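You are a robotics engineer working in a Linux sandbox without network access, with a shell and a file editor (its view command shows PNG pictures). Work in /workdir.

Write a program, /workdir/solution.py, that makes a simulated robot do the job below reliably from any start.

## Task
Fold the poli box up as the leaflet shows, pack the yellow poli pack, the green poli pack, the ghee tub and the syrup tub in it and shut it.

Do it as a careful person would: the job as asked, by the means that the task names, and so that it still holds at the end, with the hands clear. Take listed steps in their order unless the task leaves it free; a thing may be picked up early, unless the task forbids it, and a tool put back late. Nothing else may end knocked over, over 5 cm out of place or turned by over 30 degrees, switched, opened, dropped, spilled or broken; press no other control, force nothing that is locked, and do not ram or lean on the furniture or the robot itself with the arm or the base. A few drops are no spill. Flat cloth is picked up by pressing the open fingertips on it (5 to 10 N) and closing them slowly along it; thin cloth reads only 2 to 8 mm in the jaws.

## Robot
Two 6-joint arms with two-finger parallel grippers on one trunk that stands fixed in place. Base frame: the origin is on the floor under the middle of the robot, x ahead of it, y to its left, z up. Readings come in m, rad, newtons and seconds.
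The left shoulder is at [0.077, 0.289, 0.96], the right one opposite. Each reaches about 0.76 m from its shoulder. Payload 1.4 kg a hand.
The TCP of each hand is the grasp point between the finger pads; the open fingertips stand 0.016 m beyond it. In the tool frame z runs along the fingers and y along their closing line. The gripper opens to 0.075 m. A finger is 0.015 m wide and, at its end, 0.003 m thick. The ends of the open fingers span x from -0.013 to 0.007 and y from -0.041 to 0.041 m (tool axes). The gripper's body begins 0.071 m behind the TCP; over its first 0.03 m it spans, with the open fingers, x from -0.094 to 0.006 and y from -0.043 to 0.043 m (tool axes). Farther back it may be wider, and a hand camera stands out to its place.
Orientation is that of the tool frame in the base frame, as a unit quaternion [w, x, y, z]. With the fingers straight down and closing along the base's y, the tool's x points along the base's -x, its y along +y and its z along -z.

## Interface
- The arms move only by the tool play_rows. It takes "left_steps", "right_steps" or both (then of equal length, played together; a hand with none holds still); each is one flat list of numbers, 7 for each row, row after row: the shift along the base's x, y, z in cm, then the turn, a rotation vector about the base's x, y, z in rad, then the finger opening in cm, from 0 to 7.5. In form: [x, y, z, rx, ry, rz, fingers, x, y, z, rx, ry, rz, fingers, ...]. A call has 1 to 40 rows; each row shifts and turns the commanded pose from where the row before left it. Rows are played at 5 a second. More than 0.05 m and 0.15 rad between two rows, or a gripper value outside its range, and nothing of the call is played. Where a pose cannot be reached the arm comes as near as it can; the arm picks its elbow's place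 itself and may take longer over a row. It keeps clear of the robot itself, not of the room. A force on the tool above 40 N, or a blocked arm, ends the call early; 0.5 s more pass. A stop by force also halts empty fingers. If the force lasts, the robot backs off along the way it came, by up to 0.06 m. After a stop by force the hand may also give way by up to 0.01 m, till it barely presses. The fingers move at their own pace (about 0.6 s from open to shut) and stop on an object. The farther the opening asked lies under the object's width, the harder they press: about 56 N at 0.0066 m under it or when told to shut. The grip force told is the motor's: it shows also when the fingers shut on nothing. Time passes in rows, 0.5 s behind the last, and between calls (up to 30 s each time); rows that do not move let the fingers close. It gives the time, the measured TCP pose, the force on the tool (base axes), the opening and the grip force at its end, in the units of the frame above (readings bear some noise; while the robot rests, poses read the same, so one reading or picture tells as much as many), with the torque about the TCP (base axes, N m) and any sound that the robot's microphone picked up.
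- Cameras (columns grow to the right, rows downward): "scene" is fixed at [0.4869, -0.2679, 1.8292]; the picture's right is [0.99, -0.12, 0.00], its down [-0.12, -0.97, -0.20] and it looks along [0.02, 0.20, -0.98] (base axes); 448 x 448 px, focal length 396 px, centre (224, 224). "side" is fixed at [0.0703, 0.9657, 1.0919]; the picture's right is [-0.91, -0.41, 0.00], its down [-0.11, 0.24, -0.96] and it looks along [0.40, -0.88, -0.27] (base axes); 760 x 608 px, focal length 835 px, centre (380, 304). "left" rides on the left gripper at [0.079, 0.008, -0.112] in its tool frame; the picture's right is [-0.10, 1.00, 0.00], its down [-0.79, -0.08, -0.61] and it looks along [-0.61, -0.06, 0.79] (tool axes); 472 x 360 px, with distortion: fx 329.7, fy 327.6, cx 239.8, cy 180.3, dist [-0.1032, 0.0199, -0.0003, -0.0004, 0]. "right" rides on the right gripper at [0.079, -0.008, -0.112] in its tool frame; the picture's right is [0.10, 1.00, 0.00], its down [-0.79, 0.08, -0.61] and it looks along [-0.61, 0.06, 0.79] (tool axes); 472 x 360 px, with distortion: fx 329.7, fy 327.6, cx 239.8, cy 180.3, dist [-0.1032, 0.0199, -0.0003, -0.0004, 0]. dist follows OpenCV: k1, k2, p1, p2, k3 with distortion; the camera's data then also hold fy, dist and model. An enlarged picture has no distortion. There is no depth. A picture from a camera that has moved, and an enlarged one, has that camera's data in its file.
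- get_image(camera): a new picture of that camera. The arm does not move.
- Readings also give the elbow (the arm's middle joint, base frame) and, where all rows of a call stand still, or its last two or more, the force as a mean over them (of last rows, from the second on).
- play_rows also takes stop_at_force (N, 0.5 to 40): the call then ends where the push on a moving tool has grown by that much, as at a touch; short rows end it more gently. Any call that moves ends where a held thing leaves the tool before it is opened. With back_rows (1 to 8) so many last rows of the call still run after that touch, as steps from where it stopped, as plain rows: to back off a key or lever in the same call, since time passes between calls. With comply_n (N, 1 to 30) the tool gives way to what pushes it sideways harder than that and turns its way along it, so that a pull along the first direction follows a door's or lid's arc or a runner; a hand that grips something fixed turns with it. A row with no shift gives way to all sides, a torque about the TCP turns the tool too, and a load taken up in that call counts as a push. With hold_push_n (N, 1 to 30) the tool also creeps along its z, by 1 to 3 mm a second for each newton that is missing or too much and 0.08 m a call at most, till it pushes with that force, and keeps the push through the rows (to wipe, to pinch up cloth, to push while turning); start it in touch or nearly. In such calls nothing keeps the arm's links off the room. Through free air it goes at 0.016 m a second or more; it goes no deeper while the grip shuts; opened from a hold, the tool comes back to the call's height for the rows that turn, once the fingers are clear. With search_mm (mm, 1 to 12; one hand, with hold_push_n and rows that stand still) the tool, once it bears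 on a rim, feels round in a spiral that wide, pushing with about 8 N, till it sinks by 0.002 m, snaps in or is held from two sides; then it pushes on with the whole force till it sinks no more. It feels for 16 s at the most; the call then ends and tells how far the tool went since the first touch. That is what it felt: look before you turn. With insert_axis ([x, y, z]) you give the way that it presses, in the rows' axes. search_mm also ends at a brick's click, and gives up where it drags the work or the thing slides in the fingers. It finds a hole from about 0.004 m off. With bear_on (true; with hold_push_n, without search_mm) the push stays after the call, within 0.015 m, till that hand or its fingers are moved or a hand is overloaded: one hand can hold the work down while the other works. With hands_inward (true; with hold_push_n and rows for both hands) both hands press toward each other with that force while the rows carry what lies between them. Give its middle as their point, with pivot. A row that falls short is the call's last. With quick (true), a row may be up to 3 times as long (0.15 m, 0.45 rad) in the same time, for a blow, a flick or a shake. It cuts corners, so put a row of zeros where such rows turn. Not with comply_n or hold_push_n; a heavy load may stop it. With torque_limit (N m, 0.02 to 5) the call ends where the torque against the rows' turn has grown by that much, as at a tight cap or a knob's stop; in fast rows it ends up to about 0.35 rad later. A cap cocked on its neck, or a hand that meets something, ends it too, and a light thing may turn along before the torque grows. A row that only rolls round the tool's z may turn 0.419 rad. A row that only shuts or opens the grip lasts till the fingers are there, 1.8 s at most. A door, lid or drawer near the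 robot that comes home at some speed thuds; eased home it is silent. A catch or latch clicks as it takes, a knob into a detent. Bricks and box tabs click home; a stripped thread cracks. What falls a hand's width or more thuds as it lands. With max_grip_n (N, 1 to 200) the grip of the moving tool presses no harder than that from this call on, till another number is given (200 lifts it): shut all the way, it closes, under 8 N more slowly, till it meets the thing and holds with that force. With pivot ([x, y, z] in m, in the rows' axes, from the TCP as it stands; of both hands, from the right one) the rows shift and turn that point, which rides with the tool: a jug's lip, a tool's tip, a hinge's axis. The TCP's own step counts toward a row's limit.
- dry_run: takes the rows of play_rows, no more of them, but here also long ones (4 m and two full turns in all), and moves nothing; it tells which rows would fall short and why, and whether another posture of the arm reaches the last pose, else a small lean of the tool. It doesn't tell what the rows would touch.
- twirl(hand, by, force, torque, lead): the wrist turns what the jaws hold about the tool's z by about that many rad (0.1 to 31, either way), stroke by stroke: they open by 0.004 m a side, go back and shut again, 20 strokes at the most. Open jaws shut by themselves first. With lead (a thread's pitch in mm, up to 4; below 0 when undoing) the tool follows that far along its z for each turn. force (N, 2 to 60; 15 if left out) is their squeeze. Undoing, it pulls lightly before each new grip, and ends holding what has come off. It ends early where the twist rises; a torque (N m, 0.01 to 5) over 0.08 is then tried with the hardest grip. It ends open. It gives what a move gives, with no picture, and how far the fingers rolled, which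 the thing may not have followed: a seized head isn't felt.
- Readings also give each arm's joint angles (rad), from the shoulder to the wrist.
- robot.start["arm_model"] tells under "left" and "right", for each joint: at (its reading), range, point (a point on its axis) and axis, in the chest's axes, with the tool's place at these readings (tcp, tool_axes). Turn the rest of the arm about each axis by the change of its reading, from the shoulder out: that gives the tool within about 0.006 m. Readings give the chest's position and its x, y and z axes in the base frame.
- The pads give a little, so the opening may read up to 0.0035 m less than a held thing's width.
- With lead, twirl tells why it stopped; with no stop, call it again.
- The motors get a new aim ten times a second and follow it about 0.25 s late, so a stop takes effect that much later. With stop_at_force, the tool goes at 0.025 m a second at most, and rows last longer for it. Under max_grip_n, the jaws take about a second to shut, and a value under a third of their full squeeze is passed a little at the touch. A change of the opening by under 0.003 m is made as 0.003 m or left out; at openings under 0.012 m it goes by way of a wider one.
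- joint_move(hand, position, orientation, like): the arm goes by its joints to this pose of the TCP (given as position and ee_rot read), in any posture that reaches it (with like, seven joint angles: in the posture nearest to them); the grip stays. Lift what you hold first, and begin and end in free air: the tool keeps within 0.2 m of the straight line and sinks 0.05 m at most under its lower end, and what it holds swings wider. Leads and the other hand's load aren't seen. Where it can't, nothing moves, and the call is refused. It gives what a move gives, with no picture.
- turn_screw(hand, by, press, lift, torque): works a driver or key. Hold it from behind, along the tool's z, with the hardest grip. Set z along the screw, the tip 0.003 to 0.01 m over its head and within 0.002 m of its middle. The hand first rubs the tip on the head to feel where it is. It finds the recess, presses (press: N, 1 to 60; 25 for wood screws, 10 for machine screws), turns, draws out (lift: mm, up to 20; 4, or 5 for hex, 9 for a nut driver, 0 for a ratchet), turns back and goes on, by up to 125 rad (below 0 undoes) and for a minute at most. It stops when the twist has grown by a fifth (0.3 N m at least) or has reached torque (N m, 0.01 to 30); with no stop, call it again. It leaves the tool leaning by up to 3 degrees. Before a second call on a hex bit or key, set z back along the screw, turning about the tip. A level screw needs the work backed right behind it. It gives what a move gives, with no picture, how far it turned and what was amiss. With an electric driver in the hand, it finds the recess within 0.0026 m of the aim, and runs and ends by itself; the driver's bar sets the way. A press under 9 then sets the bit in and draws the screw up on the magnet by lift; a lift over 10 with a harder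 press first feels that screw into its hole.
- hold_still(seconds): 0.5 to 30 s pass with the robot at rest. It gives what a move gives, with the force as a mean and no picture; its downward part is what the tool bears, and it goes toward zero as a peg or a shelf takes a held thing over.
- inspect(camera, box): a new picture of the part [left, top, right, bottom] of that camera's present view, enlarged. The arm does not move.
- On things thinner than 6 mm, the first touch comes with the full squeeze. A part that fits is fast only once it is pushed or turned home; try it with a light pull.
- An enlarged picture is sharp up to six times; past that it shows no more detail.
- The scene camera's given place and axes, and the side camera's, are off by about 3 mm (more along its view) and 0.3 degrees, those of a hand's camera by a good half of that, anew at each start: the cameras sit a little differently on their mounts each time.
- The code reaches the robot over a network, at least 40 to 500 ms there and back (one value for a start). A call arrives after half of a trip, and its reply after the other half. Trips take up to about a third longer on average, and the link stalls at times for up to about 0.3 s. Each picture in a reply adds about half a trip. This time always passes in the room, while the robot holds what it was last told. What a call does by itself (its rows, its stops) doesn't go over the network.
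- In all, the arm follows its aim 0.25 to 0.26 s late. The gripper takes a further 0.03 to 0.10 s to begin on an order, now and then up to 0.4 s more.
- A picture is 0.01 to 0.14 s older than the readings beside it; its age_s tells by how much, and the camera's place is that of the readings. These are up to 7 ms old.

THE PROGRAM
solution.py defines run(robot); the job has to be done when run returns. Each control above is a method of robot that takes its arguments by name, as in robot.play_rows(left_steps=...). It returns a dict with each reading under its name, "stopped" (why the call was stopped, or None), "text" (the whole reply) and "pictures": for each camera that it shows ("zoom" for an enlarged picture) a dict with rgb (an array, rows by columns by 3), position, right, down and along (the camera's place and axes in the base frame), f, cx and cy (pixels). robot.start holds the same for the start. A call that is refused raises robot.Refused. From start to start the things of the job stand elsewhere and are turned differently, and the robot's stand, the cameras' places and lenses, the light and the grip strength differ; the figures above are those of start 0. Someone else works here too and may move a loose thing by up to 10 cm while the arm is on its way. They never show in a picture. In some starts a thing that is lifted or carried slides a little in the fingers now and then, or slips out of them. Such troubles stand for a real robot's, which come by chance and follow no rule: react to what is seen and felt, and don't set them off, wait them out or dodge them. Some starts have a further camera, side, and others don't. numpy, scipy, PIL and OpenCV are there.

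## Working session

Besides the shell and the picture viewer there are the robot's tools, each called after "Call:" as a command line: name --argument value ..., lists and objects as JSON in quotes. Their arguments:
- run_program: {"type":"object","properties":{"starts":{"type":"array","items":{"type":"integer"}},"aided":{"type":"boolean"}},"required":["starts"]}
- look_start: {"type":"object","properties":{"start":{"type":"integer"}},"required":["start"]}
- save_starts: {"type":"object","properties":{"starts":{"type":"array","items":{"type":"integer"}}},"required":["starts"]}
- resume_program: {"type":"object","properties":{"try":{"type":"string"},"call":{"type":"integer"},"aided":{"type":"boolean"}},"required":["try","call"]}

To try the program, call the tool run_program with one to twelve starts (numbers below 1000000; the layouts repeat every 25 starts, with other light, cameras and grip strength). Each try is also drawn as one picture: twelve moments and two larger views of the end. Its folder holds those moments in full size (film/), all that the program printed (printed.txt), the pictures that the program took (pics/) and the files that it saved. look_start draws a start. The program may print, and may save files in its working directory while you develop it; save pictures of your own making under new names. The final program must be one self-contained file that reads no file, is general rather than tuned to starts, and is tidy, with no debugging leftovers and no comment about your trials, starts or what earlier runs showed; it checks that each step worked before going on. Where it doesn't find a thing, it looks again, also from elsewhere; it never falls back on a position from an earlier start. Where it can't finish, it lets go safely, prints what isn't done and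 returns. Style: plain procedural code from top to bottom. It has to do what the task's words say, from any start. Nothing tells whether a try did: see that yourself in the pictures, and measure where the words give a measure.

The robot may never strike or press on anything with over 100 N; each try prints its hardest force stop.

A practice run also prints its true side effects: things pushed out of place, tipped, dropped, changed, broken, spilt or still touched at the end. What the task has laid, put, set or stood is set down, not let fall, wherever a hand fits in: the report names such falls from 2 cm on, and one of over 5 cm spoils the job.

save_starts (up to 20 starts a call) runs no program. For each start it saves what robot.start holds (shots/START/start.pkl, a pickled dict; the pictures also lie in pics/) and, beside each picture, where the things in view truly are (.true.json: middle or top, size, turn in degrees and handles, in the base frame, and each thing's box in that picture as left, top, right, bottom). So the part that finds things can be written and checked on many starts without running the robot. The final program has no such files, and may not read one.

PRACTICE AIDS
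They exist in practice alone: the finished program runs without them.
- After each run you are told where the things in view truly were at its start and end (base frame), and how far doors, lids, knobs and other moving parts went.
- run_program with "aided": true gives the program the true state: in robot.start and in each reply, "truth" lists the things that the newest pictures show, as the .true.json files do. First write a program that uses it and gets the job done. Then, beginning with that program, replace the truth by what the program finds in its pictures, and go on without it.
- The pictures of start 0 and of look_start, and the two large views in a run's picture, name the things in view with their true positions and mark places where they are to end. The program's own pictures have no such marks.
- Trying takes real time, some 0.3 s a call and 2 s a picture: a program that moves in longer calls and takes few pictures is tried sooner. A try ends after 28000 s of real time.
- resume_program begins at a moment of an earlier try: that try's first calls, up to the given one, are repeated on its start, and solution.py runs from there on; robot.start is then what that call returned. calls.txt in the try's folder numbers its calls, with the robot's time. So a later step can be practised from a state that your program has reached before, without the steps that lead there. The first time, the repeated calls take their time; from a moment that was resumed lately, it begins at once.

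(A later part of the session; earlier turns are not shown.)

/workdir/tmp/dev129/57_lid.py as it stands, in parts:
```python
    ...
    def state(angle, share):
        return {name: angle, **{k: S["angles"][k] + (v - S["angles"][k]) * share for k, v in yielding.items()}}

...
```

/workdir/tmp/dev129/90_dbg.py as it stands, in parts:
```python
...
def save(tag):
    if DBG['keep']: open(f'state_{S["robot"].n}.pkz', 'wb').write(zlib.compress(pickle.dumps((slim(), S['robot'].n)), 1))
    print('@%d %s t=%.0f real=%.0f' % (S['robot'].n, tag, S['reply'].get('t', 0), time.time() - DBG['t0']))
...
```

Call:
run_program --starts '[1057,1053,1042,1052,1055,1046,1059,1043,1049,1050,1058,1037]'

```text
start 1057: the program ran to its end; ended at 1647 s after 492 calls; force stops 1, the hardest at 40 N; side effects: none; picture: runs/129_start1057/film.png
truly, at the start (base frame, m): poli box middle [0.359, -0.152, 0.741], turned 3.0 degrees; poli pack middle [0.31, -0.517, 0.757], turned 92.0 degrees; poli box inside top [0.359, -0.15, 0.743], turned 3.0 degrees; poli pack middle [0.39, -0.514, 0.757], turned 92.0 degrees; ghee tub middle [0.476, -0.556, 0.759], turned 92.0 degrees; syrup tub middle [0.473, -0.466, 0.759], turned 92.0 degrees; poli box left back ear middle [0.237, -0.038, 0.741], turned to 0.0 degrees (shut 90.0, open 0.0); poli box back wall middle [0.352, -0.031, 0.741], turned to -0.0 degrees (shut 90.0, open 0.0); poli box left side middle [0.244, -0.158, 0.741], turned to 0.0 degrees (shut 90.0, open 0.0); poli box left lid wing middle [0.24, 0.081, 0.741], turned to 0.0 degrees (shut 90.0, open 0.0); poli box lid middle [0.346, 0.084, 0.741], turned to 0.0 degrees (shut 90.0, open 0.0); poli box right back ear middle [0.468, -0.025, 0.741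], turned to 0.0 degrees (shut 90.0, open 0.0); poli box right lid wing middle [0.451, 0.093, 0.741], turned to 0.0 degrees (shut 90.0, open 0.0); poli box right side middle [0.475, -0.145, 0.741], turned to 0.0 degrees (shut 90.0, open 0.0); poli box left front ear middle [0.251, -0.281, 0.741], turned to -0.0 degrees (shut 90.0, open 0.0); poli box lid flap middle [0.34, 0.195, 0.741], turned to 0.0 degrees (shut 90.0, open 0.0)
truly, at the end (base frame, m): poli box middle [0.397, -0.059, 0.741], turned 20.0 degrees; poli pack middle [0.413, -0.099, 0.756], turned -162.0 degrees; poli box inside top [0.397, -0.057, 0.743], turned 20.0 degrees; poli pack middle [0.392, -0.047, 0.756], turned -160.0 degrees; ghee tub middle [0.342, -0.013, 0.758], turned -160.0 degrees; syrup tub middle [0.409, 0.011, 0.758], turned -160.0 degrees
truly, parts that move: poli box left back ear turns from 90 (shut) to 0 (open) degrees: 0 at the start, -49.5 to 157.9 on the way, 89.4 at the end; poli box back wall turns from 90 (shut) to 0 (open) degrees: -0 at the start, -2.8 to 90.5 on the way, 87.5 at the end; poli box left side turns from 90 (shut) to 0 (open) degrees: 0 at the start, 0 to 151.9 on the way, 89.8 at the end; poli box left lid wing turns from 90 (shut) to 0 (open) degrees: 0 at the start, -0.3 to 158 on the way, 92.5 at the end; poli box lid turns from 90 (shut) to 0 (open) degrees: 0 at the start, -0.2 to 94.6 on the way, 94.5 at the end; poli box right back ear turns from 90 (shut) to 0 (open) degrees: 0 at the start, -76.5 to 156.7 on the way, 89.4 at the end; poli box right lid wing turns from 90 (shut) to 0 (open) degrees: 0 at the start, 0 to 160.9 on the way, 93.3 at the end; poli box right side turns from 90 (shut) to 0 (open) degrees: 0 at the start, 0 to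 160.2 on the way, 90.3 at the end

start 1053: the program ran to its end; ended at 2118 s after 605 calls; force stops 0; side effects: none; picture: runs/129_start1053/film.png
truly, at the start (base frame, m): poli box middle [0.401, 0.271, 0.741], turned 36.0 degrees; poli pack middle [0.54, -0.074, 0.757], turned 122.0 degrees; poli box inside top [0.4, 0.273, 0.743], turned 36.0 degrees; poli pack middle [0.607, -0.032, 0.757], turned 122.0 degrees; ghee tub middle [0.703, -0.024, 0.759], turned 122.0 degrees; syrup tub middle [0.655, 0.052, 0.759], turned 122.0 degrees; poli box left side middle [0.308, 0.203, 0.741], turned to 0.0 degrees (shut 90.0, open 0.0); poli box left back ear middle [0.237, 0.3, 0.741], turned to 0.0 degrees (shut 90.0, open 0.0); poli box back wall middle [0.329, 0.368, 0.741], turned to -0.0 degrees (shut 90.0, open 0.0); poli box left front ear middle [0.38, 0.104, 0.741], turned to -0.0 degrees (shut 90.0, open 0.0); poli box front wall middle [0.472, 0.174, 0.741], turned to -0.0 degrees (shut 90.0, open 0.0); poli box wall top middle [0.489, 0.152, 0.741], turned to -0.0 degrees (shut 90.0, open 0.0); poli box right side middle [0.494, 0.34, 0.741], turned to 0.0 degrees (shut 90.0, open 0.0); poli box inner wall middle [0.505, 0.13, 0.741], turned to 0.0 degrees (shut 90.0, open 0.0); poli box left lid wing middle [0.174, 0.401, 0.741], turned to 0.0 degrees (shut 90.0, open 0.0); poli box right back ear middle [0.423, 0.436, 0.741], turned to 0.0 degrees (shut 90.0, open 0.0)
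truly, at the end (base frame, m): poli box middle [0.434, 0.162, 0.741], turned 143.0 degrees; poli pack middle [0.46, 0.196, 0.756], turned -37.0 degrees; poli box inside top [0.433, 0.161, 0.743], turned 143.0 degrees; poli pack middle [0.424, 0.15, 0.756], turned -38.0 degrees; ghee tub middle [0.422, 0.085, 0.758], turned 52.0 degrees; syrup tub middle [0.364, 0.131, 0.758], turned -128.0 degrees
truly, parts that move: poli box left side turns from 90 (shut) to 0 (open) degrees: 0 at the start, 0 to 160.1 on the way, 90.1 at the end; poli box left back ear turns from 90 (shut) to 0 (open) degrees: 0 at the start, -76.4 to 157.4 on the way, 89.4 at the end; poli box back wall turns from 90 (shut) to 0 (open) degrees: -0 at the start, -2.5 to 90.5 on the way, 87.5 at the end; poli box left front ear turns from 90 (shut) to 0 (open) degrees: -0 at the start, -76.5 to 157.3 on the way, 89.6 at the end; poli box front wall turns from 90 (shut) to 0 (open) degrees: -0 at the start, -1.1 to 90.8 on the way, 89.4 at the end; poli box wall top turns from 90 (shut) to 0 (open) degrees: -0 at the start, -0.2 to 92.1 on the way, 91.3 at the end; poli box right side turns from 90 (shut) to 0 (open) degrees: 0 at the start, 0 to 159.9 on the way, 90.4 at the end; poli box inner wall turns from 90 (shut) to 0 (open) degrees: 0 at the start, 0 to 108.9 on the way, 87.8 at the end

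start 1042: the program ran to its end; ended at 1698 s after 530 calls; force stops 0; side effects: none; picture: runs/129_start1042/film.png
truly, at the start (base frame, m): poli box middle [0.457, 0.105, 0.741], turned 74.0 degrees; poli pack middle [0.738, -0.088, 0.757], turned -34.0 degrees; poli box inside top [0.455, 0.105, 0.743], turned 74.0 degrees; poli pack middle [0.693, -0.154, 0.757], turned -34.0 degrees; ghee tub middle [0.608, -0.199, 0.759], turned -34.0 degrees; syrup tub middle [0.683, -0.25, 0.759], turned -34.0 degrees; poli box back wall middle [0.341, 0.138, 0.741], turned to -0.0 degrees (shut 90.0, open 0.0); poli box left back ear middle [0.31, 0.026, 0.741], turned to 0.0 degrees (shut 90.0, open 0.0); poli box lid middle [0.229, 0.169, 0.741], turned to -0.0 degrees (shut 90.0, open 0.0); poli box left lid wing middle [0.198, 0.068, 0.741], turned to 0.0 degrees (shut 90.0, open 0.0); poli box left side middle [0.425, -0.007, 0.741], turned to 0.0 degrees (shut 90.0, open 0.0); poli box right back ear middle [0.373, 0.249, 0.741], turned to 0.0 degrees (shut 90.0, open 0.0); poli box right lid wing middle [0.255, 0.272, 0.741], turned to 0.0 degrees (shut 90.0, open 0.0); poli box right side middle [0.488, 0.216, 0.741], turned to 0.0 degrees (shut 90.0, open 0.0); poli box lid flap middle [0.123, 0.199, 0.741], turned to 0.0 degrees (shut 90.0, open 0.0); poli box front wall middle [0.573, 0.072, 0.741], turned to -0.0 degrees (shut 90.0, open 0.0)
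truly, at the end (base frame, m): poli box middle [0.472, 0.106, 0.741], turned 132.0 degrees; poli pack middle [0.505, 0.135, 0.756], turned 133.0 degrees; poli box inside top [0.47, 0.105, 0.743], turned 132.0 degrees; poli pack middle [0.464, 0.095, 0.756], turned 132.0 degrees; ghee tub middle [0.45, 0.037, 0.758], turned -49.0 degrees; syrup tub middle [0.403, 0.091, 0.758], turned -48.0 degrees
truly, parts that move: poli box back wall turns from 90 (shut) to 0 (open) degrees: -0 at the start, -2.3 to 90.5 on the way, 87.5 at the end; poli box left back ear turns from 90 (shut) to 0 (open) degrees: 0 at the start, -51 to 155.9 on the way, 89.4 at the end; poli box lid turns from 90 (shut) to 0 (open) degrees: -0 at the start, -0.2 to 94.6 on the way, 94.5 at the end; poli box left lid wing turns from 90 (shut) to 0 (open) degrees: 0 at the start, -0.3 to 157.1 on the way, 92 at the end; poli box left side turns from 90 (shut) to 0 (open) degrees: 0 at the start, 0 to 152.3 on the way, 90.2 at the end; poli box right back ear turns from 90 (shut) to 0 (open) degrees: 0 at the start, -77.3 to 155.2 on the way, 89.5 at the end; poli box right lid wing turns from 90 (shut) to 0 (open) degrees: 0 at the start, 0 to 157.1 on the way, 92 at the end; poli box right side turns from 90 (shut) to 0 (open) degrees: 0 at the start, 0 to 160.4 on the way, 89.6 at the end

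start 1052: the program ran to its end; ended at 1752 s after 552 calls; force stops 1, the hardest at 40 N; side effects: none; picture: runs/129_start1052/film.png
truly, at the start (base frame, m): poli box middle [0.31, 0.237, 0.741], turned 46.0 degrees; poli pack middle [0.545, 0.028, 0.757], turned -34.0 degrees; poli box inside top [0.309, 0.238, 0.743], turned 46.0 degrees; poli pack middle [0.5, -0.038, 0.757], turned -34.0 degrees; ghee tub middle [0.415, -0.083, 0.759], turned -34.0 degrees; syrup tub middle [0.49, -0.134, 0.759], turned -34.0 degrees; poli box right side middle [0.391, 0.321, 0.741], turned to 0.0 degrees (shut 90.0, open 0.0); poli box back wall middle [0.223, 0.321, 0.741], turned to -0.0 degrees (shut 90.0, open 0.0); poli box left side middle [0.23, 0.154, 0.741], turned to 0.0 degrees (shut 90.0, open 0.0); poli box front wall middle [0.398, 0.153, 0.741], turned to -0.0 degrees (shut 90.0, open 0.0); poli box wall top middle [0.417, 0.134, 0.741], turned to -0.0 degrees (shut 90.0, open 0.0); poli box right back ear middle [0.304, 0.404, 0.741], turned to 0.0 degrees (shut 90.0, open 0.0); poli box left back ear middle [0.144, 0.237, 0.741], turned to 0.0 degrees (shut 90.0, open 0.0); poli box right front ear middle [0.479, 0.236, 0.741], turned to -0.0 degrees (shut 90.0, open 0.0); poli box left front ear middle [0.319, 0.069, 0.741], turned to -0.0 degrees (shut 90.0, open 0.0); poli box inner wall middle [0.437, 0.116, 0.741], turned to 0.0 degrees (shut 90.0, open 0.0)
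truly, at the end (base frame, m): poli box middle [0.316, 0.155, 0.741], turned 173.0 degrees; poli pack middle [0.261, 0.15, 0.756], turned 83.0 degrees; poli box inside top [0.316, 0.154, 0.743], turned 173.0 degrees; poli pack middle [0.317, 0.148, 0.756], turned 83.0 degrees; ghee tub middle [0.368, 0.177, 0.758], turned 83.0 degrees; syrup tub middle [0.364, 0.102, 0.758], turned 55.0 degrees
truly, parts that move: poli box right side turns from 90 (shut) to 0 (open) degrees: 0 at the start, 0 to 160.1 on the way, 89.5 at the end; poli box back wall turns from 90 (shut) to 0 (open) degrees: -0 at the start, -2.7 to 90.6 on the way, 88.8 at the end; poli box left side turns from 90 (shut) to 0 (open) degrees: 0 at the start, 0 to 160.5 on the way, 89.5 at the end; poli box front wall turns from 90 (shut) to 0 (open) degrees: -0 at the start, -0.1 to 90.6 on the way, 89.4 at the end; poli box wall top turns from 90 (shut) to 0 (open) degrees: -0 at the start, -0.2 to 90.6 on the way, 88.8 at the end; poli box right back ear turns from 90 (shut) to 0 (open) degrees: 0 at the start, -76.2 to 143.2 on the way, 89.5 at the end; poli box left back ear turns from 90 (shut) to 0 (open) degrees: 0 at the start, -77.4 to 157.2 on the way, 89.9 at the end; poli box right front ear turns from 90 (shut) to 0 (open) degrees: -0 at the start, -76.2 to 157.5 on the way, 89.6 at the end

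start 1055: the program ran to its end; ended at 1921 s after 548 calls; force stops 0; side effects: none; picture: runs/129_start1055/film.png
truly, at the start (base frame, m): poli box middle [0.313, 0.165, 0.741], turned 52.0 degrees; poli pack middle [0.691, 0.083, 0.757], turned -48.0 degrees; poli box inside top [0.311, 0.166, 0.743], turned 52.0 degrees; poli pack middle [0.631, 0.03, 0.757], turned -48.0 degrees; ghee tub middle [0.538, 0.007, 0.759], turned -48.0 degrees; syrup tub middle [0.598, -0.06, 0.759], turned -48.0 degrees; poli box right side middle [0.383, 0.257, 0.741], turned to 0.0 degrees (shut 90.0, open 0.0); poli box back wall middle [0.217, 0.239, 0.741], turned to -0.0 degrees (shut 90.0, open 0.0); poli box right back ear middle [0.288, 0.33, 0.741], turned to 0.0 degrees (shut 90.0, open 0.0); poli box front wall middle [0.408, 0.091, 0.741], turned to -0.0 degrees (shut 90.0, open 0.0); poli box right front ear middle [0.48, 0.182, 0.741], turned to -0.0 degrees (shut 90.0, open 0.0); poli box left side middle [0.242, 0.074, 0.741], turned to 0.0 degrees (shut 90.0, open 0.0); poli box wall top middle [0.43, 0.075, 0.741], turned to -0.0 degrees (shut 90.0, open 0.0); poli box inner wall middle [0.451, 0.058, 0.741], turned to 0.0 degrees (shut 90.0, open 0.0); poli box lid middle [0.126, 0.31, 0.741], turned to 0.0 degrees (shut 90.0, open 0.0); poli box right lid wing middle [0.188, 0.395, 0.741], turned to 0.0 degrees (shut 90.0, open 0.0)
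truly, at the end (base frame, m): poli box middle [0.36, 0.101, 0.741], turned 45.0 degrees; poli pack middle [0.391, 0.068, 0.756], turned -135.0 degrees; poli box inside top [0.359, 0.102, 0.743], turned 45.0 degrees; poli pack middle [0.351, 0.11, 0.756], turned -135.0 degrees; ghee tub middle [0.291, 0.118, 0.758], turned 165.0 degrees; syrup tub middle [0.342, 0.171, 0.758], turned -74.0 degrees
truly, parts that move: poli box right side turns from 90 (shut) to 0 (open) degrees: 0 at the start, 0 to 159.8 on the way, 90.2 at the end; poli box back wall turns from 90 (shut) to 0 (open) degrees: -0 at the start, -2.3 to 90.5 on the way, 87.5 at the end; poli box right back ear turns from 90 (shut) to 0 (open) degrees: 0 at the start, -75.4 to 157.9 on the way, 89.4 at the end; poli box front wall turns from 90 (shut) to 0 (open) degrees: -0 at the start, -0 to 90.4 on the way, 89.4 at the end; poli box right front ear turns from 90 (shut) to 0 (open) degrees: -0 at the start, -75.4 to 157.8 on the way, 89.6 at the end; poli box left side turns from 90 (shut) to 0 (open) degrees: 0 at the start, 0 to 160.1 on the way, 90 at the end; poli box wall top turns from 90 (shut) to 0 (open) degrees: -0 at the start, -0.1 to 90.5 on the way, 90 at the end; poli box inner wall turns from 90 (shut) to 0 (open) degrees: 0 at the start, 0 to 109 on the way, 89.1 at the end

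start 1046: the program ran to its end; ended at 2097 s after 616 calls; force stops 0; side effects: none; picture: runs/129_start1046/film.png
truly, at the start (base frame, m): poli box middle [0.387, 0.096, 0.741], turned 49.0 degrees; poli pack middle [0.577, -0.236, 0.757], turned 149.0 degrees; poli box inside top [0.386, 0.097, 0.743], turned 49.0 degrees; poli pack middle [0.619, -0.168, 0.757], turned 149.0 degrees; ghee tub middle [0.702, -0.118, 0.759], turned 149.0 degrees; syrup tub middle [0.625, -0.072, 0.759], turned 149.0 degrees; poli box left back ear middle [0.221, 0.089, 0.741], turned to 0.0 degrees (shut 90.0, open 0.0); poli box left front ear middle [0.403, -0.072, 0.741], turned to -0.0 degrees (shut 90.0, open 0.0); poli box back wall middle [0.296, 0.176, 0.741], turned to -0.0 degrees (shut 90.0, open 0.0); poli box left side middle [0.311, 0.009, 0.741], turned to 0.0 degrees (shut 90.0, open 0.0); poli box left lid wing middle [0.137, 0.174, 0.741], turned to 0.0 degrees (shut 90.0, open 0.0); poli box lid middle [0.21, 0.252, 0.741], turned to 0.0 degrees (shut 90.0, open 0.0); poli box right back ear middle [0.373, 0.262, 0.741], turned to 0.0 degrees (shut 90.0, open 0.0); poli box right side middle [0.463, 0.183, 0.741], turned to 0.0 degrees (shut 90.0, open 0.0); poli box inner wall middle [0.519, -0.019, 0.741], turned to 0.0 degrees (shut 90.0, open 0.0); poli box wall top middle [0.499, -0.002, 0.741], turned to -0.0 degrees (shut 90.0, open 0.0)
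truly, at the end (base frame, m): poli box middle [0.335, 0.1, 0.741], turned 170.0 degrees; poli pack middle [0.343, 0.145, 0.756], turned -9.0 degrees; poli box inside top [0.334, 0.098, 0.743], turned 170.0 degrees; poli pack middle [0.332, 0.089, 0.756], turned -10.0 degrees; ghee tub middle [0.36, 0.029, 0.758], turned -43.0 degrees; syrup tub middle [0.289, 0.046, 0.758], turned 171.0 degrees
truly, parts that move: poli box left back ear turns from 90 (shut) to 0 (open) degrees: 0 at the start, -77 to 157.4 on the way, 89.4 at the end; poli box left front ear turns from 90 (shut) to 0 (open) degrees: -0 at the start, -77 to 158.1 on the way, 89.6 at the end; poli box back wall turns from 90 (shut) to 0 (open) degrees: -0 at the start, -2.6 to 90.5 on the way, 87.5 at the end; poli box left side turns from 90 (shut) to 0 (open) degrees: 0 at the start, 0 to 160.3 on the way, 89.6 at the end; poli box left lid wing turns from 90 (shut) to 0 (open) degrees: 0 at the start, 0 to 157.7 on the way, 92 at the end; poli box lid turns from 90 (shut) to 0 (open) degrees: 0 at the start, -1.5 to 94.6 on the way, 94.6 at the end; poli box right back ear turns from 90 (shut) to 0 (open) degrees: 0 at the start, -76.9 to 155.8 on the way, 89.4 at the end; poli box right side turns from 90 (shut) to 0 (open) degrees: 0 at the start, 0 to 160.3 on the way, 89.6 at the end

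start 1059: the program ran to its end; ended at 1858 s after 565 calls; force stops 0; side effects: none; picture: runs/129_start1059/film.png
truly, at the start (base frame, m): poli box middle [0.43, 0.156, 0.741], turned 48.0 degrees; poli pack middle [0.731, -0.012, 0.757], turned -39.0 degrees; poli box inside top [0.429, 0.157, 0.743], turned 48.0 degrees; poli pack middle [0.681, -0.075, 0.757], turned -39.0 degrees; ghee tub middle [0.593, -0.113, 0.759], turned -39.0 degrees; syrup tub middle [0.663, -0.169, 0.759], turned -39.0 degrees; poli box left back ear middle [0.263, 0.152, 0.741], turned to 0.0 degrees (shut 90.0, open 0.0); poli box left side middle [0.352, 0.071, 0.741], turned to 0.0 degrees (shut 90.0, open 0.0); poli box back wall middle [0.341, 0.237, 0.741], turned to -0.0 degrees (shut 90.0, open 0.0); poli box left front ear middle [0.443, -0.012, 0.741], turned to -0.0 degrees (shut 90.0, open 0.0); poli box left lid wing middle [0.182, 0.239, 0.741], turned to 0.0 degrees (shut 90.0, open 0.0); poli box lid middle [0.255, 0.315, 0.741], turned to 0.0 degrees (shut 90.0, open 0.0); poli box right back ear middle [0.419, 0.322, 0.741], turned to 0.0 degrees (shut 90.0, open 0.0); poli box right side middle [0.508, 0.242, 0.741], turned to 0.0 degrees (shut 90.0, open 0.0); poli box front wall middle [0.519, 0.075, 0.741], turned to -0.0 degrees (shut 90.0, open 0.0); poli box right lid wing middle [0.324, 0.396, 0.741], turned to 0.0 degrees (shut 90.0, open 0.0)
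truly, at the end (base frame, m): poli box middle [0.429, 0.113, 0.741], turned 142.0 degrees; poli pack middle [0.455, 0.153, 0.756], turned 142.0 degrees; poli box inside top [0.428, 0.112, 0.743], turned 142.0 degrees; poli pack middle [0.42, 0.106, 0.756], turned 142.0 degrees; ghee tub middle [0.419, 0.033, 0.758], turned -127.0 degrees; syrup tub middle [0.363, 0.077, 0.758], turned -128.0 degrees
truly, parts that move: poli box left back ear turns from 90 (shut) to 0 (open) degrees: 0 at the start, -29.1 to 157.2 on the way, 89.6 at the end; poli box left side turns from 90 (shut) to 0 (open) degrees: 0 at the start, 0 to 147 on the way, 90 at the end; poli box back wall turns from 90 (shut) to 0 (open) degrees: -0 at the start, -2.4 to 90.5 on the way, 87.5 at the end; poli box left front ear turns from 90 (shut) to 0 (open) degrees: -0 at the start, -29.1 to 151 on the way, 89.6 at the end; poli box left lid wing turns from 90 (shut) to 0 (open) degrees: 0 at the start, 0 to 158 on the way, 92.3 at the end; poli box lid turns from 90 (shut) to 0 (open) degrees: 0 at the start, -1.3 to 94.5 on the way, 94.5 at the end; poli box right back ear turns from 90 (shut) to 0 (open) degrees: 0 at the start, -74.2 to 158 on the way, 89.8 at the end; poli box right side turns from 90 (shut) to 0 (open) degrees: 0 at the start, 0 to 159.4 on the way, 89.6 at the end

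start 1043: the program ran to its end; ended at 1827 s after 570 calls; force stops 0; side effects: none; picture: runs/129_start1043/film.png
truly, at the start (base frame, m): poli box middle [0.469, 0.196, 0.741], turned 4.0 degrees; poli pack middle [0.553, -0.135, 0.757], turned -92.0 degrees; poli box inside top [0.469, 0.198, 0.743], turned 4.0 degrees; poli pack middle [0.474, -0.132, 0.757], turned -92.0 degrees; ghee tub middle [0.39, -0.083, 0.759], turned -92.0 degrees; syrup tub middle [0.387, -0.173, 0.759], turned -92.0 degrees; poli box left front ear middle [0.361, 0.067, 0.741], turned to -0.0 degrees (shut 90.0, open 0.0); poli box left side middle [0.353, 0.189, 0.741], turned to 0.0 degrees (shut 90.0, open 0.0); order tray middle [0.469, -0.131, 0.746], turned -92.0 degrees; poli box front wall middle [0.476, 0.076, 0.741], turned to -0.0 degrees (shut 90.0, open 0.0); poli box wall top middle [0.478, 0.049, 0.741], turned to -0.0 degrees (shut 90.0, open 0.0); poli box inner wall middle [0.48, 0.022, 0.741], turned to 0.0 degrees (shut 90.0, open 0.0); poli box left back ear middle [0.346, 0.309, 0.741], turned to 0.0 degrees (shut 90.0, open 0.0); poli box back wall middle [0.461, 0.317, 0.741], turned to -0.0 degrees (shut 90.0, open 0.0); poli box right front ear middle [0.592, 0.081, 0.741], turned to -0.0 degrees (shut 90.0, open 0.0); poli box right side middle [0.584, 0.204, 0.741], turned to 0.0 degrees (shut 90.0, open 0.0)
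truly, at the end (base frame, m): poli box middle [0.399, 0.28, 0.741], turned -176.0 degrees; poli pack middle [0.452, 0.273, 0.756], turned 95.0 degrees; poli box inside top [0.399, 0.278, 0.743], turned -176.0 degrees; poli pack middle [0.397, 0.275, 0.756], turned 94.0 degrees; ghee tub middle [0.349, 0.227, 0.758], turned 155.0 degrees; syrup tub middle [0.345, 0.303, 0.758], turned 154.0 degrees
truly, parts that move: poli box left front ear turns from 90 (shut) to 0 (open) degrees: -0 at the start, -76.9 to 158.1 on the way, 89.6 at the end; poli box left side turns from 90 (shut) to 0 (open) degrees: 0 at the start, 0 to 160.3 on the way, 91.6 at the end; poli box front wall turns from 90 (shut) to 0 (open) degrees: -0 at the start, -8.7 to 90.5 on the way, 89.4 at the end; poli box wall top turns from 90 (shut) to 0 (open) degrees: -0 at the start, -0.2 to 90.2 on the way, 89.7 at the end; poli box inner wall turns from 90 (shut) to 0 (open) degrees: 0 at the start, 0 to 110.8 on the way, 89.5 at the end; poli box left back ear turns from 90 (shut) to 0 (open) degrees: 0 at the start, -76.8 to 159 on the way, 90.1 at the end; poli box back wall turns from 90 (shut) to 0 (open) degrees: -0 at the start, -2.3 to 90.5 on the way, 87.5 at the end; poli box right front ear turns from 90 (shut) to 0 (open) degrees: -0 at the start, -49.6 to 159.4 on the way, 89.6 at the end

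start 1049: the program ran to its end; ended at 2095 s after 562 calls; force stops 0; side effects: none; picture: runs/129_start1049/film.png
truly, at the start (base frame, m): poli box middle [0.255, 0.182, 0.741], turned 34.0 degrees; poli pack middle [0.585, 0.006, 0.757], turned -49.0 degrees; poli box inside top [0.254, 0.183, 0.743], turned 34.0 degrees; poli pack middle [0.524, -0.046, 0.757], turned -49.0 degrees; ghee tub middle [0.43, -0.068, 0.759], turned -49.0 degrees; syrup tub middle [0.489, -0.136, 0.759], turned -49.0 degrees; poli box right side middle [0.351, 0.247, 0.741], turned to 0.0 degrees (shut 90.0, open 0.0); poli box right front ear middle [0.42, 0.146, 0.741], turned to -0.0 degrees (shut 90.0, open 0.0); poli box right back ear middle [0.283, 0.346, 0.741], turned to 0.0 degrees (shut 90.0, open 0.0); poli box front wall middle [0.324, 0.082, 0.741], turned to -0.0 degrees (shut 90.0, open 0.0); poli box back wall middle [0.187, 0.282, 0.741], turned to -0.0 degrees (shut 90.0, open 0.0); poli box left front ear middle [0.229, 0.016, 0.741], turned to -0.0 degrees (shut 90.0, open 0.0); poli box wall top middle [0.339, 0.06, 0.741], turned to -0.0 degrees (shut 90.0, open 0.0); poli box inner wall middle [0.354, 0.037, 0.741], turned to 0.0 degrees (shut 90.0, open 0.0); poli box left side middle [0.16, 0.117, 0.741], turned to 0.0 degrees (shut 90.0, open 0.0); box leaflet middle [0.531, 0.41, 0.873], turned -36.0 degrees
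truly, at the end (base frame, m): poli box middle [0.327, 0.247, 0.741], turned 174.0 degrees; poli pack middle [0.333, 0.287, 0.756], turned 174.0 degrees; poli box inside top [0.327, 0.245, 0.743], turned 174.0 degrees; poli pack middle [0.323, 0.232, 0.756], turned 174.0 degrees; ghee tub middle [0.359, 0.178, 0.758], turned -6.0 degrees; syrup tub middle [0.287, 0.188, 0.758], turned -7.0 degrees
truly, parts that move: poli box right side turns from 90 (shut) to 0 (open) degrees: 0 at the start, 0 to 160.3 on the way, 90.1 at the end; poli box right front ear turns from 90 (shut) to 0 (open) degrees: -0 at the start, -77.1 to 158.5 on the way, 89.6 at the end; poli box right back ear turns from 90 (shut) to 0 (open) degrees: 0 at the start, -77.1 to 157.3 on the way, 89.4 at the end; poli box front wall turns from 90 (shut) to 0 (open) degrees: -0 at the start, -6.8 to 90 on the way, 89.4 at the end; poli box back wall turns from 90 (shut) to 0 (open) degrees: -0 at the start, -2.5 to 90.5 on the way, 87.5 at the end; poli box left front ear turns from 90 (shut) to 0 (open) degrees: -0 at the start, -76.1 to 158.2 on the way, 89.6 at the end; poli box wall top turns from 90 (shut) to 0 (open) degrees: -0 at the start, -0.2 to 87.9 on the way, 87.5 at the end; poli box inner wall turns from 90 (shut) to 0 (open) degrees: 0 at the start, 0 to 107.5 on the way, 91.6 at the end

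start 1050: the program ran to its end; ended at 2184 s after 606 calls; force stops 0; side effects: none; picture: runs/129_start1050/film.png
truly, at the start (base frame, m): poli box middle [0.373, 0.09, 0.741], turned 49.0 degrees; poli pack middle [0.678, -0.099, 0.757], turned -55.0 degrees; poli box inside top [0.372, 0.091, 0.743], turned 49.0 degrees; poli pack middle [0.612, -0.145, 0.757], turned -55.0 degrees; ghee tub middle [0.516, -0.156, 0.759], turned -55.0 degrees; syrup tub middle [0.568, -0.23, 0.759], turned -55.0 degrees; poli box left front ear middle [0.39, -0.077, 0.741], turned to -0.0 degrees (shut 90.0, open 0.0); poli box left back ear middle [0.207, 0.082, 0.741], turned to 0.0 degrees (shut 90.0, open 0.0); poli box back wall middle [0.282, 0.17, 0.741], turned to -0.0 degrees (shut 90.0, open 0.0); poli box left side middle [0.297, 0.003, 0.741], turned to 0.0 degrees (shut 90.0, open 0.0); poli box left lid wing middle [0.123, 0.168, 0.741], turned to 0.0 degrees (shut 90.0, open 0.0); poli box lid middle [0.195, 0.245, 0.741], turned to 0.0 degrees (shut 90.0, open 0.0); poli box inner wall middle [0.505, -0.025, 0.741], turned to 0.0 degrees (shut 90.0, open 0.0); poli box wall top middle [0.485, -0.007, 0.741], turned to -0.0 degrees (shut 90.0, open 0.0); poli box front wall middle [0.464, 0.011, 0.741], turned to -0.0 degrees (shut 90.0, open 0.0); poli box right back ear middle [0.358, 0.256, 0.741], turned to 0.0 degrees (shut 90.0, open 0.0)
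truly, at the end (base frame, m): poli box middle [0.335, 0.088, 0.741], turned 169.0 degrees; poli pack middle [0.339, 0.134, 0.756], turned 169.0 degrees; poli box inside top [0.335, 0.086, 0.743], turned 169.0 degrees; poli pack middle [0.33, 0.076, 0.756], turned 170.0 degrees; ghee tub middle [0.359, 0.017, 0.758], turned -70.0 degrees; syrup tub middle [0.289, 0.032, 0.758], turned -101.0 degrees
truly, parts that move: poli box left front ear turns from 90 (shut) to 0 (open) degrees: -0 at the start, -77 to 158.3 on the way, 89.6 at the end; poli box left back ear turns from 90 (shut) to 0 (open) degrees: 0 at the start, -77 to 152.2 on the way, 89.4 at the end; poli box back wall turns from 90 (shut) to 0 (open) degrees: -0 at the start, -2.5 to 90.5 on the way, 87.5 at the end; poli box left side turns from 90 (shut) to 0 (open) degrees: 0 at the start, 0 to 160.3 on the way, 89.9 at the end; poli box left lid wing turns from 90 (shut) to 0 (open) degrees: 0 at the start, 0 to 159.8 on the way, 93.7 at the end; poli box lid turns from 90 (shut) to 0 (open) degrees: 0 at the start, -1.2 to 94.5 on the way, 94.5 at the end; poli box inner wall turns from 90 (shut) to 0 (open) degrees: 0 at the start, 0 to 110.2 on the way, 88.7 at the end; poli box wall top turns from 90 (shut) to 0 (open) degrees: -0 at the start, -0.1 to 90.8 on the way, 90.4 at the end

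start 1058: the program ran to its end; ended at 1509 s after 465 calls; force stops 0; side effects: none; picture: runs/129_start1058/film.png
truly, at the start (base frame, m): poli box middle [0.391, -0.105, 0.741], turned -19.0 degrees; poli pack middle [0.526, -0.355, 0.757], turned -3.0 degrees; poli box inside top [0.391, -0.103, 0.743], turned -19.0 degrees; poli pack middle [0.521, -0.435, 0.757], turned -3.0 degrees; ghee tub middle [0.471, -0.518, 0.759], turned -3.0 degrees; syrup tub middle [0.561, -0.523, 0.759], turned -3.0 degrees; poli box left side middle [0.281, -0.068, 0.741], turned to 0.0 degrees (shut 90.0, open 0.0); poli box left back ear middle [0.32, 0.046, 0.741], turned to 0.0 degrees (shut 90.0, open 0.0); poli box left front ear middle [0.242, -0.184, 0.741], turned to -0.0 degrees (shut 90.0, open 0.0); poli box back wall middle [0.429, 0.01, 0.741], turned to -0.0 degrees (shut 90.0, open 0.0); poli box front wall middle [0.352, -0.219, 0.741], turned to -0.0 degrees (shut 90.0, open 0.0); poli box wall top middle [0.343, -0.245, 0.741], turned to -0.0 degrees (shut 90.0, open 0.0); poli box left lid wing middle [0.367, 0.156, 0.741], turned to 0.0 degrees (shut 90.0, open 0.0); poli box inner wall middle [0.334, -0.271, 0.741], turned to 0.0 degrees (shut 90.0, open 0.0); poli box right side middle [0.5, -0.142, 0.741], turned to 0.0 degrees (shut 90.0, open 0.0); poli box lid middle [0.466, 0.119, 0.741], turned to 0.0 degrees (shut 90.0, open 0.0)
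truly, at the end (base frame, m): poli box middle [0.364, 0.212, 0.741], turned 173.0 degrees; poli pack middle [0.369, 0.252, 0.756], turned 174.0 degrees; poli box inside top [0.364, 0.21, 0.743], turned 173.0 degrees; poli pack middle [0.363, 0.196, 0.756], turned 172.0 degrees; ghee tub middle [0.388, 0.139, 0.758], turned 23.0 degrees; syrup tub middle [0.319, 0.152, 0.758], turned -97.0 degrees
truly, parts that move: poli box left side turns from 90 (shut) to 0 (open) degrees: 0 at the start, 0 to 151.9 on the way, 90.6 at the end; poli box left back ear turns from 90 (shut) to 0 (open) degrees: 0 at the start, -42.6 to 158.1 on the way, 89.5 at the end; poli box left front ear turns from 90 (shut) to 0 (open) degrees: -0 at the start, -49.6 to 157.3 on the way, 89.6 at the end; poli box back wall turns from 90 (shut) to 0 (open) degrees: -0 at the start, -2.8 to 90.5 on the way, 87.5 at the end; poli box front wall turns from 90 (shut) to 0 (open) degrees: -0 at the start, -0.4 to 90.5 on the way, 89.4 at the end; poli box wall top turns from 90 (shut) to 0 (open) degrees: -0 at the start, -0.2 to 90.5 on the way, 90.1 at the end; poli box left lid wing turns from 90 (shut) to 0 (open) degrees: 0 at the start, -0.1 to 156.3 on the way, 91.1 at the end; poli box inner wall turns from 90 (shut) to 0 (open) degrees: 0 at the start, 0 to 109 on the way, 89.1 at the end

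start 1037: the program ran to its end; ended at 2255 s after 612 calls; force stops 0; side effects: none; picture: runs/129_start1037/film.png
truly, at the start (base frame, m): poli box middle [0.509, 0.206, 0.741], turned 9.0 degrees; poli pack middle [0.549, -0.151, 0.757], turned -89.0 degrees; poli box inside top [0.509, 0.208, 0.743], turned 9.0 degrees; poli pack middle [0.469, -0.152, 0.757], turned -89.0 degrees; ghee tub middle [0.383, -0.108, 0.759], turned -89.0 degrees; syrup tub middle [0.385, -0.198, 0.759], turned -89.0 degrees; poli box left side middle [0.395, 0.188, 0.741], turned to 0.0 degrees (shut 90.0, open 0.0); poli box left front ear middle [0.415, 0.067, 0.741], turned to -0.0 degrees (shut 90.0, open 0.0); poli box left back ear middle [0.376, 0.306, 0.741], turned to 0.0 degrees (shut 90.0, open 0.0); poli box front wall middle [0.529, 0.087, 0.741], turned to -0.0 degrees (shut 90.0, open 0.0); poli box wall top middle [0.534, 0.06, 0.741], turned to -0.0 degrees (shut 90.0, open 0.0); poli box inner wall middle [0.538, 0.034, 0.741], turned to 0.0 degrees (shut 90.0, open 0.0); poli box back wall middle [0.49, 0.326, 0.741], turned to -0.0 degrees (shut 90.0, open 0.0); poli box left lid wing middle [0.366, 0.425, 0.741], turned to 0.0 degrees (shut 90.0, open 0.0); order tray middle [0.464, -0.152, 0.746], turned -89.0 degrees; poli box right side middle [0.624, 0.225, 0.741], turned to 0.0 degrees (shut 90.0, open 0.0)
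truly, at the end (base frame, m): poli box middle [0.404, 0.262, 0.741], turned 177.0 degrees; poli pack middle [0.408, 0.304, 0.756], turned 177.0 degrees; poli box inside top [0.404, 0.261, 0.743], turned 177.0 degrees; poli pack middle [0.404, 0.247, 0.756], turned 177.0 degrees; ghee tub middle [0.44, 0.195, 0.758], turned 148.0 degrees; syrup tub middle [0.368, 0.194, 0.758], turned -153.0 degrees
truly, parts that move: poli box left side turns from 90 (shut) to 0 (open) degrees: 0 at the start, 0 to 153.4 on the way, 89.6 at the end; poli box left front ear turns from 90 (shut) to 0 (open) degrees: -0 at the start, -48.6 to 157.8 on the way, 89.6 at the end; poli box left back ear turns from 90 (shut) to 0 (open) degrees: 0 at the start, -54.8 to 157.8 on the way, 89.5 at the end; poli box front wall turns from 90 (shut) to 0 (open) degrees: -0 at the start, -2 to 90 on the way, 89.4 at the end; poli box wall top turns from 90 (shut) to 0 (open) degrees: -0 at the start, -0.2 to 90 on the way, 89.6 at the end; poli box inner wall turns from 90 (shut) to 0 (open) degrees: 0 at the start, 0 to 108.2 on the way, 89.5 at the end; poli box back wall turns from 90 (shut) to 0 (open) degrees: -0 at the start, -2.4 to 90.5 on the way, 87.5 at the end; poli box left lid wing turns from 90 (shut) to 0 (open) degrees: 0 at the start, 0 to 156.9 on the way, 91.9 at the end
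```

```bash
cd /workdir; tmp/SUM runs/129_start*
python3 - <<'EOF'
from PIL import Image
import glob
print(Image.open('runs/129_start1057/film.png').size, sorted(glob.glob('runs/129_start1057/film/*')))
EOF
```

```text
129_start1037:  1 (right hand): the held thing left the to; 1 a pose was out of reach; 1 there is no room for it; lift5 roll6 pinc1 roll1 pres1 pinc1 push1 roll2 pinc1 pack5 shut1   BW=87 L=95 LLW=91 RLW=95 LF=87
129_start1042:  1 (left hand): the held thing left the too; lift2 roll4 pinc1 roll1 pres1 pinc1 push1 roll2 pinc1 pack5 shut1   BW=87 L=95 LLW=92 RLW=93 LF=87
129_start1043:  1 there is no room for it; lift3 roll6 pinc1 roll1 pres1 pinc1 push1 roll2 pinc1 pack5 shut1   BW=87 L=96 LLW=90 RLW=93 LF=87
129_start1046:  1 (right hand): the arm was blocked; lift4 roll4 pinc1 roll1 pres1 pinc1 push1 roll2 pinc1 pack4 shut2   BW=87 L=96 LLW=92 RLW=93 LF=86
129_start1049:  lift3 roll5 pinc1 roll1 pres1 pinc1 push1 roll2 pinc1 pack4 shut1   BW=87 L=96 LLW=94 RLW=92 LF=87
129_start1050:  lift3 roll5 pinc1 roll1 pres1 pinc1 push1 roll2 pinc1 pack4 shut1   BW=87 L=95 LLW=94 RLW=92 LF=87
129_start1052:  1 (left hand): 40 N ; lift2 roll5 pinc1 roll2 pres1 pinc1 push1 roll2 pinc1 pack4 shut1   BW=89 L=94 LLW=92 RLW=92 LF=87
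129_start1053:  1 there is no room for it; lift3 roll6 pinc1 roll1 pres1 pinc1 push2 roll2 pinc1 pack4 shut1   BW=87 L=96 LLW=92 RLW=93 LF=87
129_start1055:  lift2 roll4 pinc1 roll1 pres1 pinc1 push1 roll2 pinc1 pack4 shut1   BW=87 L=95 LLW=92 RLW=95 LF=87
129_start1057:  1 (right hand): 40 N ; lift3 roll5 pinc1 roll1 pres1 pinc1 push1 roll2 pinc1 pack4 shut1   BW=87 L=96 LLW=92 RLW=94 LF=86
129_start1058:  lift2 roll5 pinc1 roll1 pres1 pinc1 push1 roll2 pinc1 pack4 shut1   BW=88 L=95 LLW=91 RLW=93 LF=87
129_start1059:  1 there is no room for it; lift4 roll5 pinc1 roll1 pres1 pinc1 push1 roll2 pinc1 pack4 shut1   BW=87 L=95 LLW=93 RLW=89 LF=87
(1280, 1000) ['runs/129_start1057/film/00_0s.png', 'runs/129_start1057/film/01_47s.png', 'runs/129_start1057/film/02_102s.png', 'runs/129_start1057/film/03_165s.png', 'runs/129_start1057/film/04_230s.png', 'runs/129_start1057/film/05_340s.png', 'runs/129_start1057/film/06_565s.png', 'runs/129_start1057/film/07_787s.png', 'runs/129_start1057/film/08_980s.png', 'runs/129_start1057/film/09_1150s.png', 'runs/129_start1057/film/10_1424s.png', 'runs/129_start1057/film/11_1647s.png']
```

```bash
cd /workdir; python3 - <<'EOF'
from PIL import Image
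import glob
fs=sorted(glob.glob('runs/129_start*/film.png'))
im=Image.open(fs[0]); im.save('tmp/b.png')
W=Image.new('RGB',(4*400,3*300))
for k,f in enumerate(fs):
    g=sorted(glob.glob(f[:-4]+'/*'))[-1]; i=Image.open(g).convert('RGB'); print(i.size,end=' '); W.paste(i.resize((400,300)),(k%4*400,k//4*300))
W.save('tmp/a.png')
EOF
grep -n -B8 -A14 'held thing' runs/129_start1037/log.txt | cut -c1-200 | head -60; grep -n -B6 -A12 'held thing' runs/129_start1042/log.txt | cut -c1-200 | head -40
```

```text
(640, 400) (640, 400) (640, 400) (640, 400) (640, 400) (640, 400) (640, 400) (640, 400) (640, 400) (640, 400) (640, 400) (640, 400) 124-@338 stage fold in the ears t=1340 real=1012
125-== lock the front wall
126-pinch_and_turn FW=20
127-  ready [451, 55, -21] merit 69 l c0 [-93, 10, 23] t24 r-82 None cpu 1
128-    see box #349 q0.97  d[-2, 1, -1] FW=23
129-@349 done t=1378 real=1047
130-roll_wall FW=90 WT=90 IW=90
131-  ready [449, 55, -22] merit 62 r c3 [6, -161, 62] t17 r48 l c4 [-25, 35, 6] t21 r40 cpu 0
132:   >> 356 _/g/work/_ ['stopped in row 16 (right hand): the held thing left the tool; the commanded pose is now the measured one']
133-      work lag [0 0 0] +0d F [ 0 -1  0]
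134-    see box #364 q0.96  d[1, 3, 0] LS=90 FW=90 WT=90 IW=90
135-@364 done t=1439 real=1095
136-press_down FW=90 WT=90 IW=90
137-  ready [450, 58, -22] merit 58 l c0 [0, -92, 52] t0 r-64 None cpu 0
138-   >> 368 _/g/move/_ ['heard: click, click']
139-    see box #370 q0.99  d[0, 0, 0] FW=90 WT=90 IW=90
140-@370 done t=1468 real=1117
141-@370 stage lock the front wall t=1468 real=1117
142-== fold the lid
143-pinch_and_turn BW=22
144-  ready [450, 58, -22] merit 69 l c1 [-91, 25, 23] t24 r104 None cpu 1
145-    see box #381 q0.98  d[-3, 1, 0] BW=23 L=-2
146-@381 done t=1507 real=1158
--
180-pack yellow poli pack r c4 [-44, -235, 14] t14 r3 r c0 [0, -41, 13] t14 r31 -14 (-14, 0)
181-    see YPP #480 right q0.79  d[10, -1, -1]
182-    see box #489 q0.98  d[0, 0, 0] 
183-    see YPP #490 q0.99  d[-1, 1, 0]
184-    see tray #491 q1.00  d[0, 0, 0]
185-    see GPP #492 q0.71  d[-1, -1, 0]
186-pack green poli pack r c4 [-36, -316, 14] t14 r-6 r c0 [0, 13, 13] t14 r36 -14 (-14, 0)
187-    see GPP #494 right q0.59  d[8, -1, 0]
188:   >> 497 _/g/move/_ ['stopped in row 6 (right hand): the held thing left the tool; the commanded pose is now the measured one']
189:setback: stopped in row 6 (right hand): the held thing left the tool; the commanded pose is now the measured one
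190-    see tray #502 q1.00  d[0, 0, 0]
191-    see box #503 q0.98  d[0, 0, 0] 
192-    see GPP #504 q0.71  d[-5, 3, 0]
193-    see tray #505 q1.00  d[0, 0, 0]
194-    see GPP #506 q0.72  d[1, 0, 0]
195-  slide box [478, -20, -3] -> [438, -40, 27]
196-      pinch gap 2.1 l c1 [-92, 20, 34] t0 r-46
197-    see box #516 q0.97  d[2, 0, 0] 
198-  slide tray [428, -338, 92] -> [428, -338, 92]
199-    see GPP #517 q0.72  d[-1, 0, 0]
200-pack green poli pack r c0 [-149, -252, 14] t0 r-6 r c0 [0, 13, 13] t0 r7 0 (0, 0)
201-    see GPP #519 right q0.70  d[-2, 0, 0]
202-    see box #528 q0.97  d[0, 0, 0] 
203-    see GPP #529 q0.80  d[-1, 2, 0]
134-    see box #396 q0.98  d[0, 0, 0] 
135-    see YPP #397 q0.98  d[-1, 1, 0]
136-    see tray #398 q1.00  d[0, 0, 0]
137-    see GPP #399 q0.69  d[0, -1, 0]
138-pack green poli pack l c0 [-16, -275, 14] t0 r-4 l c0 [0, 13, 13] t0 r10 0 (0, 0)
139-    see GPP #401 left q0.78  d[0, 0, 0]
140:   >> 404 _/g/move/_ ['stopped in row 7 (left hand): the held thing left the tool; the commanded pose is now the measured one']
141:setback: stopped in row 7 (left hand): the held thing left the tool; the commanded pose is now the measured one
142-    see tray #410 q1.00  d[0, 0, 0]
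143-    see box #411 q0.97  d[0, 0, 0] 
144-    see GPP #412 q0.68  d[-2, -5, 1]
145-    see tray #413 q1.00  d[0, 0, 0]
146-    see GPP #414 q0.69  d[0, 0, 0]
147-pack green poli pack l c4 [-20, -279, 14] t14 r-3 l c0 [0, 13, 13] t14 r11 -14 (-14, 0)
148-    see GPP #416 left q0.69  d[-1, 1, 0]
149-    see box #425 q0.96  d[0, 0, 0] 
150-    see GPP #426 q0.57  d[-3, -4, 1]
151-    see tray #427 q1.00  d[0, 0, 0]
152-    see GT #428 q0.84  d[-3, 2, 0]
153-pack ghee tub l c0 [-111, -283, 14] t0 r89 l c0 [-36, 63, 13] t0 r-77 0 (0, 0)
```

View /workdir/tmp/b.png

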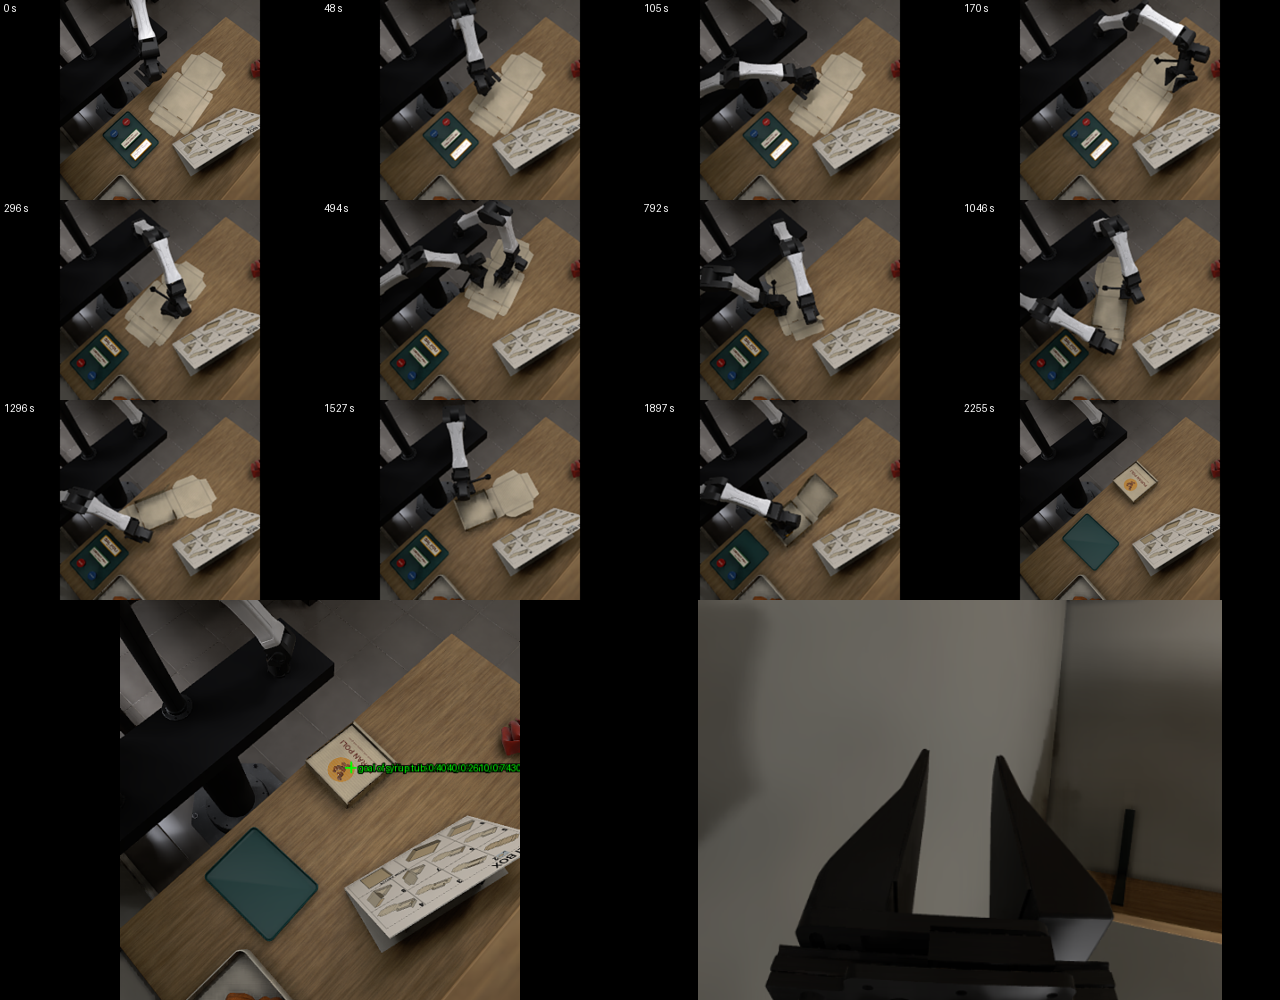

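```bash
cd /workdir; cat > tmp/ends.py <<'EOF'
import sys,glob
from PIL import Image, ImageDraw
rs=sys.argv[1:]
W=Image.new('RGB',(4*330,330*((len(rs)+3)//4)))
for k,r in enumerate(rs):
    i=Image.open(r+'/film.png').convert('RGB').crop((120,600,520,1000)).resize((330,330),Image.LANCZOS); ImageDraw.Draw(i).text((4,4),r[5:],fill=(255,255,0)); W.paste(i,(k%4*330,k//4*330))
W.save('tmp/a.png')
EOF
python3 tmp/ends.py runs/129_start*; ls runs/129_start1037/pics | tail -8; tail -22 runs/129_start1037/log.txt | cut -c1-160
```

```text
641_zoom.json
641_zoom.png
665_zoom.json
665_zoom.png
668_zoom.json
668_zoom.png
676_zoom.json
676_zoom.png
    see GPP #559 q0.81  d[-1, 0, 0]
    see GT #560 q0.61  d[-1, 0, 0]
    see ST #561 q0.63  d[-1, 0, 0]
@561 stage pack the goods t=2094 real=1594
== shut the box
  slide box [439, -40, 27] -> [399, 260, 177]
      pinch gap 2.0 l c9 [92, -55, 34] t35 r-25
    see box #572 q0.93  d[8, 0, 0] 
  ready [407, 260, 177] merit 31 l c5 [0, 131, 189] t10 r22 r c11 [12, 103, 38] t15 r80 cpu 5
    see YPP #573 q0.97  d[1, 0, 1]
    see GPP #574 q0.63  d[2, -1, 0]
    see GT #575 q0.64  d[-2, 5, 0]
    see ST #576 q0.64  d[-2, 4, 0]
shut_lid BW=88 L=93 LF=87
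  ready [407, 260, 177] merit 31 l c5 [0, 131, 189] t10 r22 r c11 [12, 103, 38] t15 r80 cpu 0
    see box #602 q0.95  d[0, 3, 0] BW=87 L=95 LF=87
@602 done t=2215 real=1682
@602 stage shut the box t=2215 real=1682
  slide tray [428, -338, 92] -> [468, -158, 2]
      pinch gap 2.8 r c6 [-62, 727, 4] t12 r-18
    see tray #612 q1.00  d[9, -1, 1]
END 612 real 1703 LS=90 RS=90 LFE=90 RFE=90 LBE=90 RBE=88 FW=90 WT=90 IW=90 BW=87 L=95 LLW=91 RLW=95 LF=87
```

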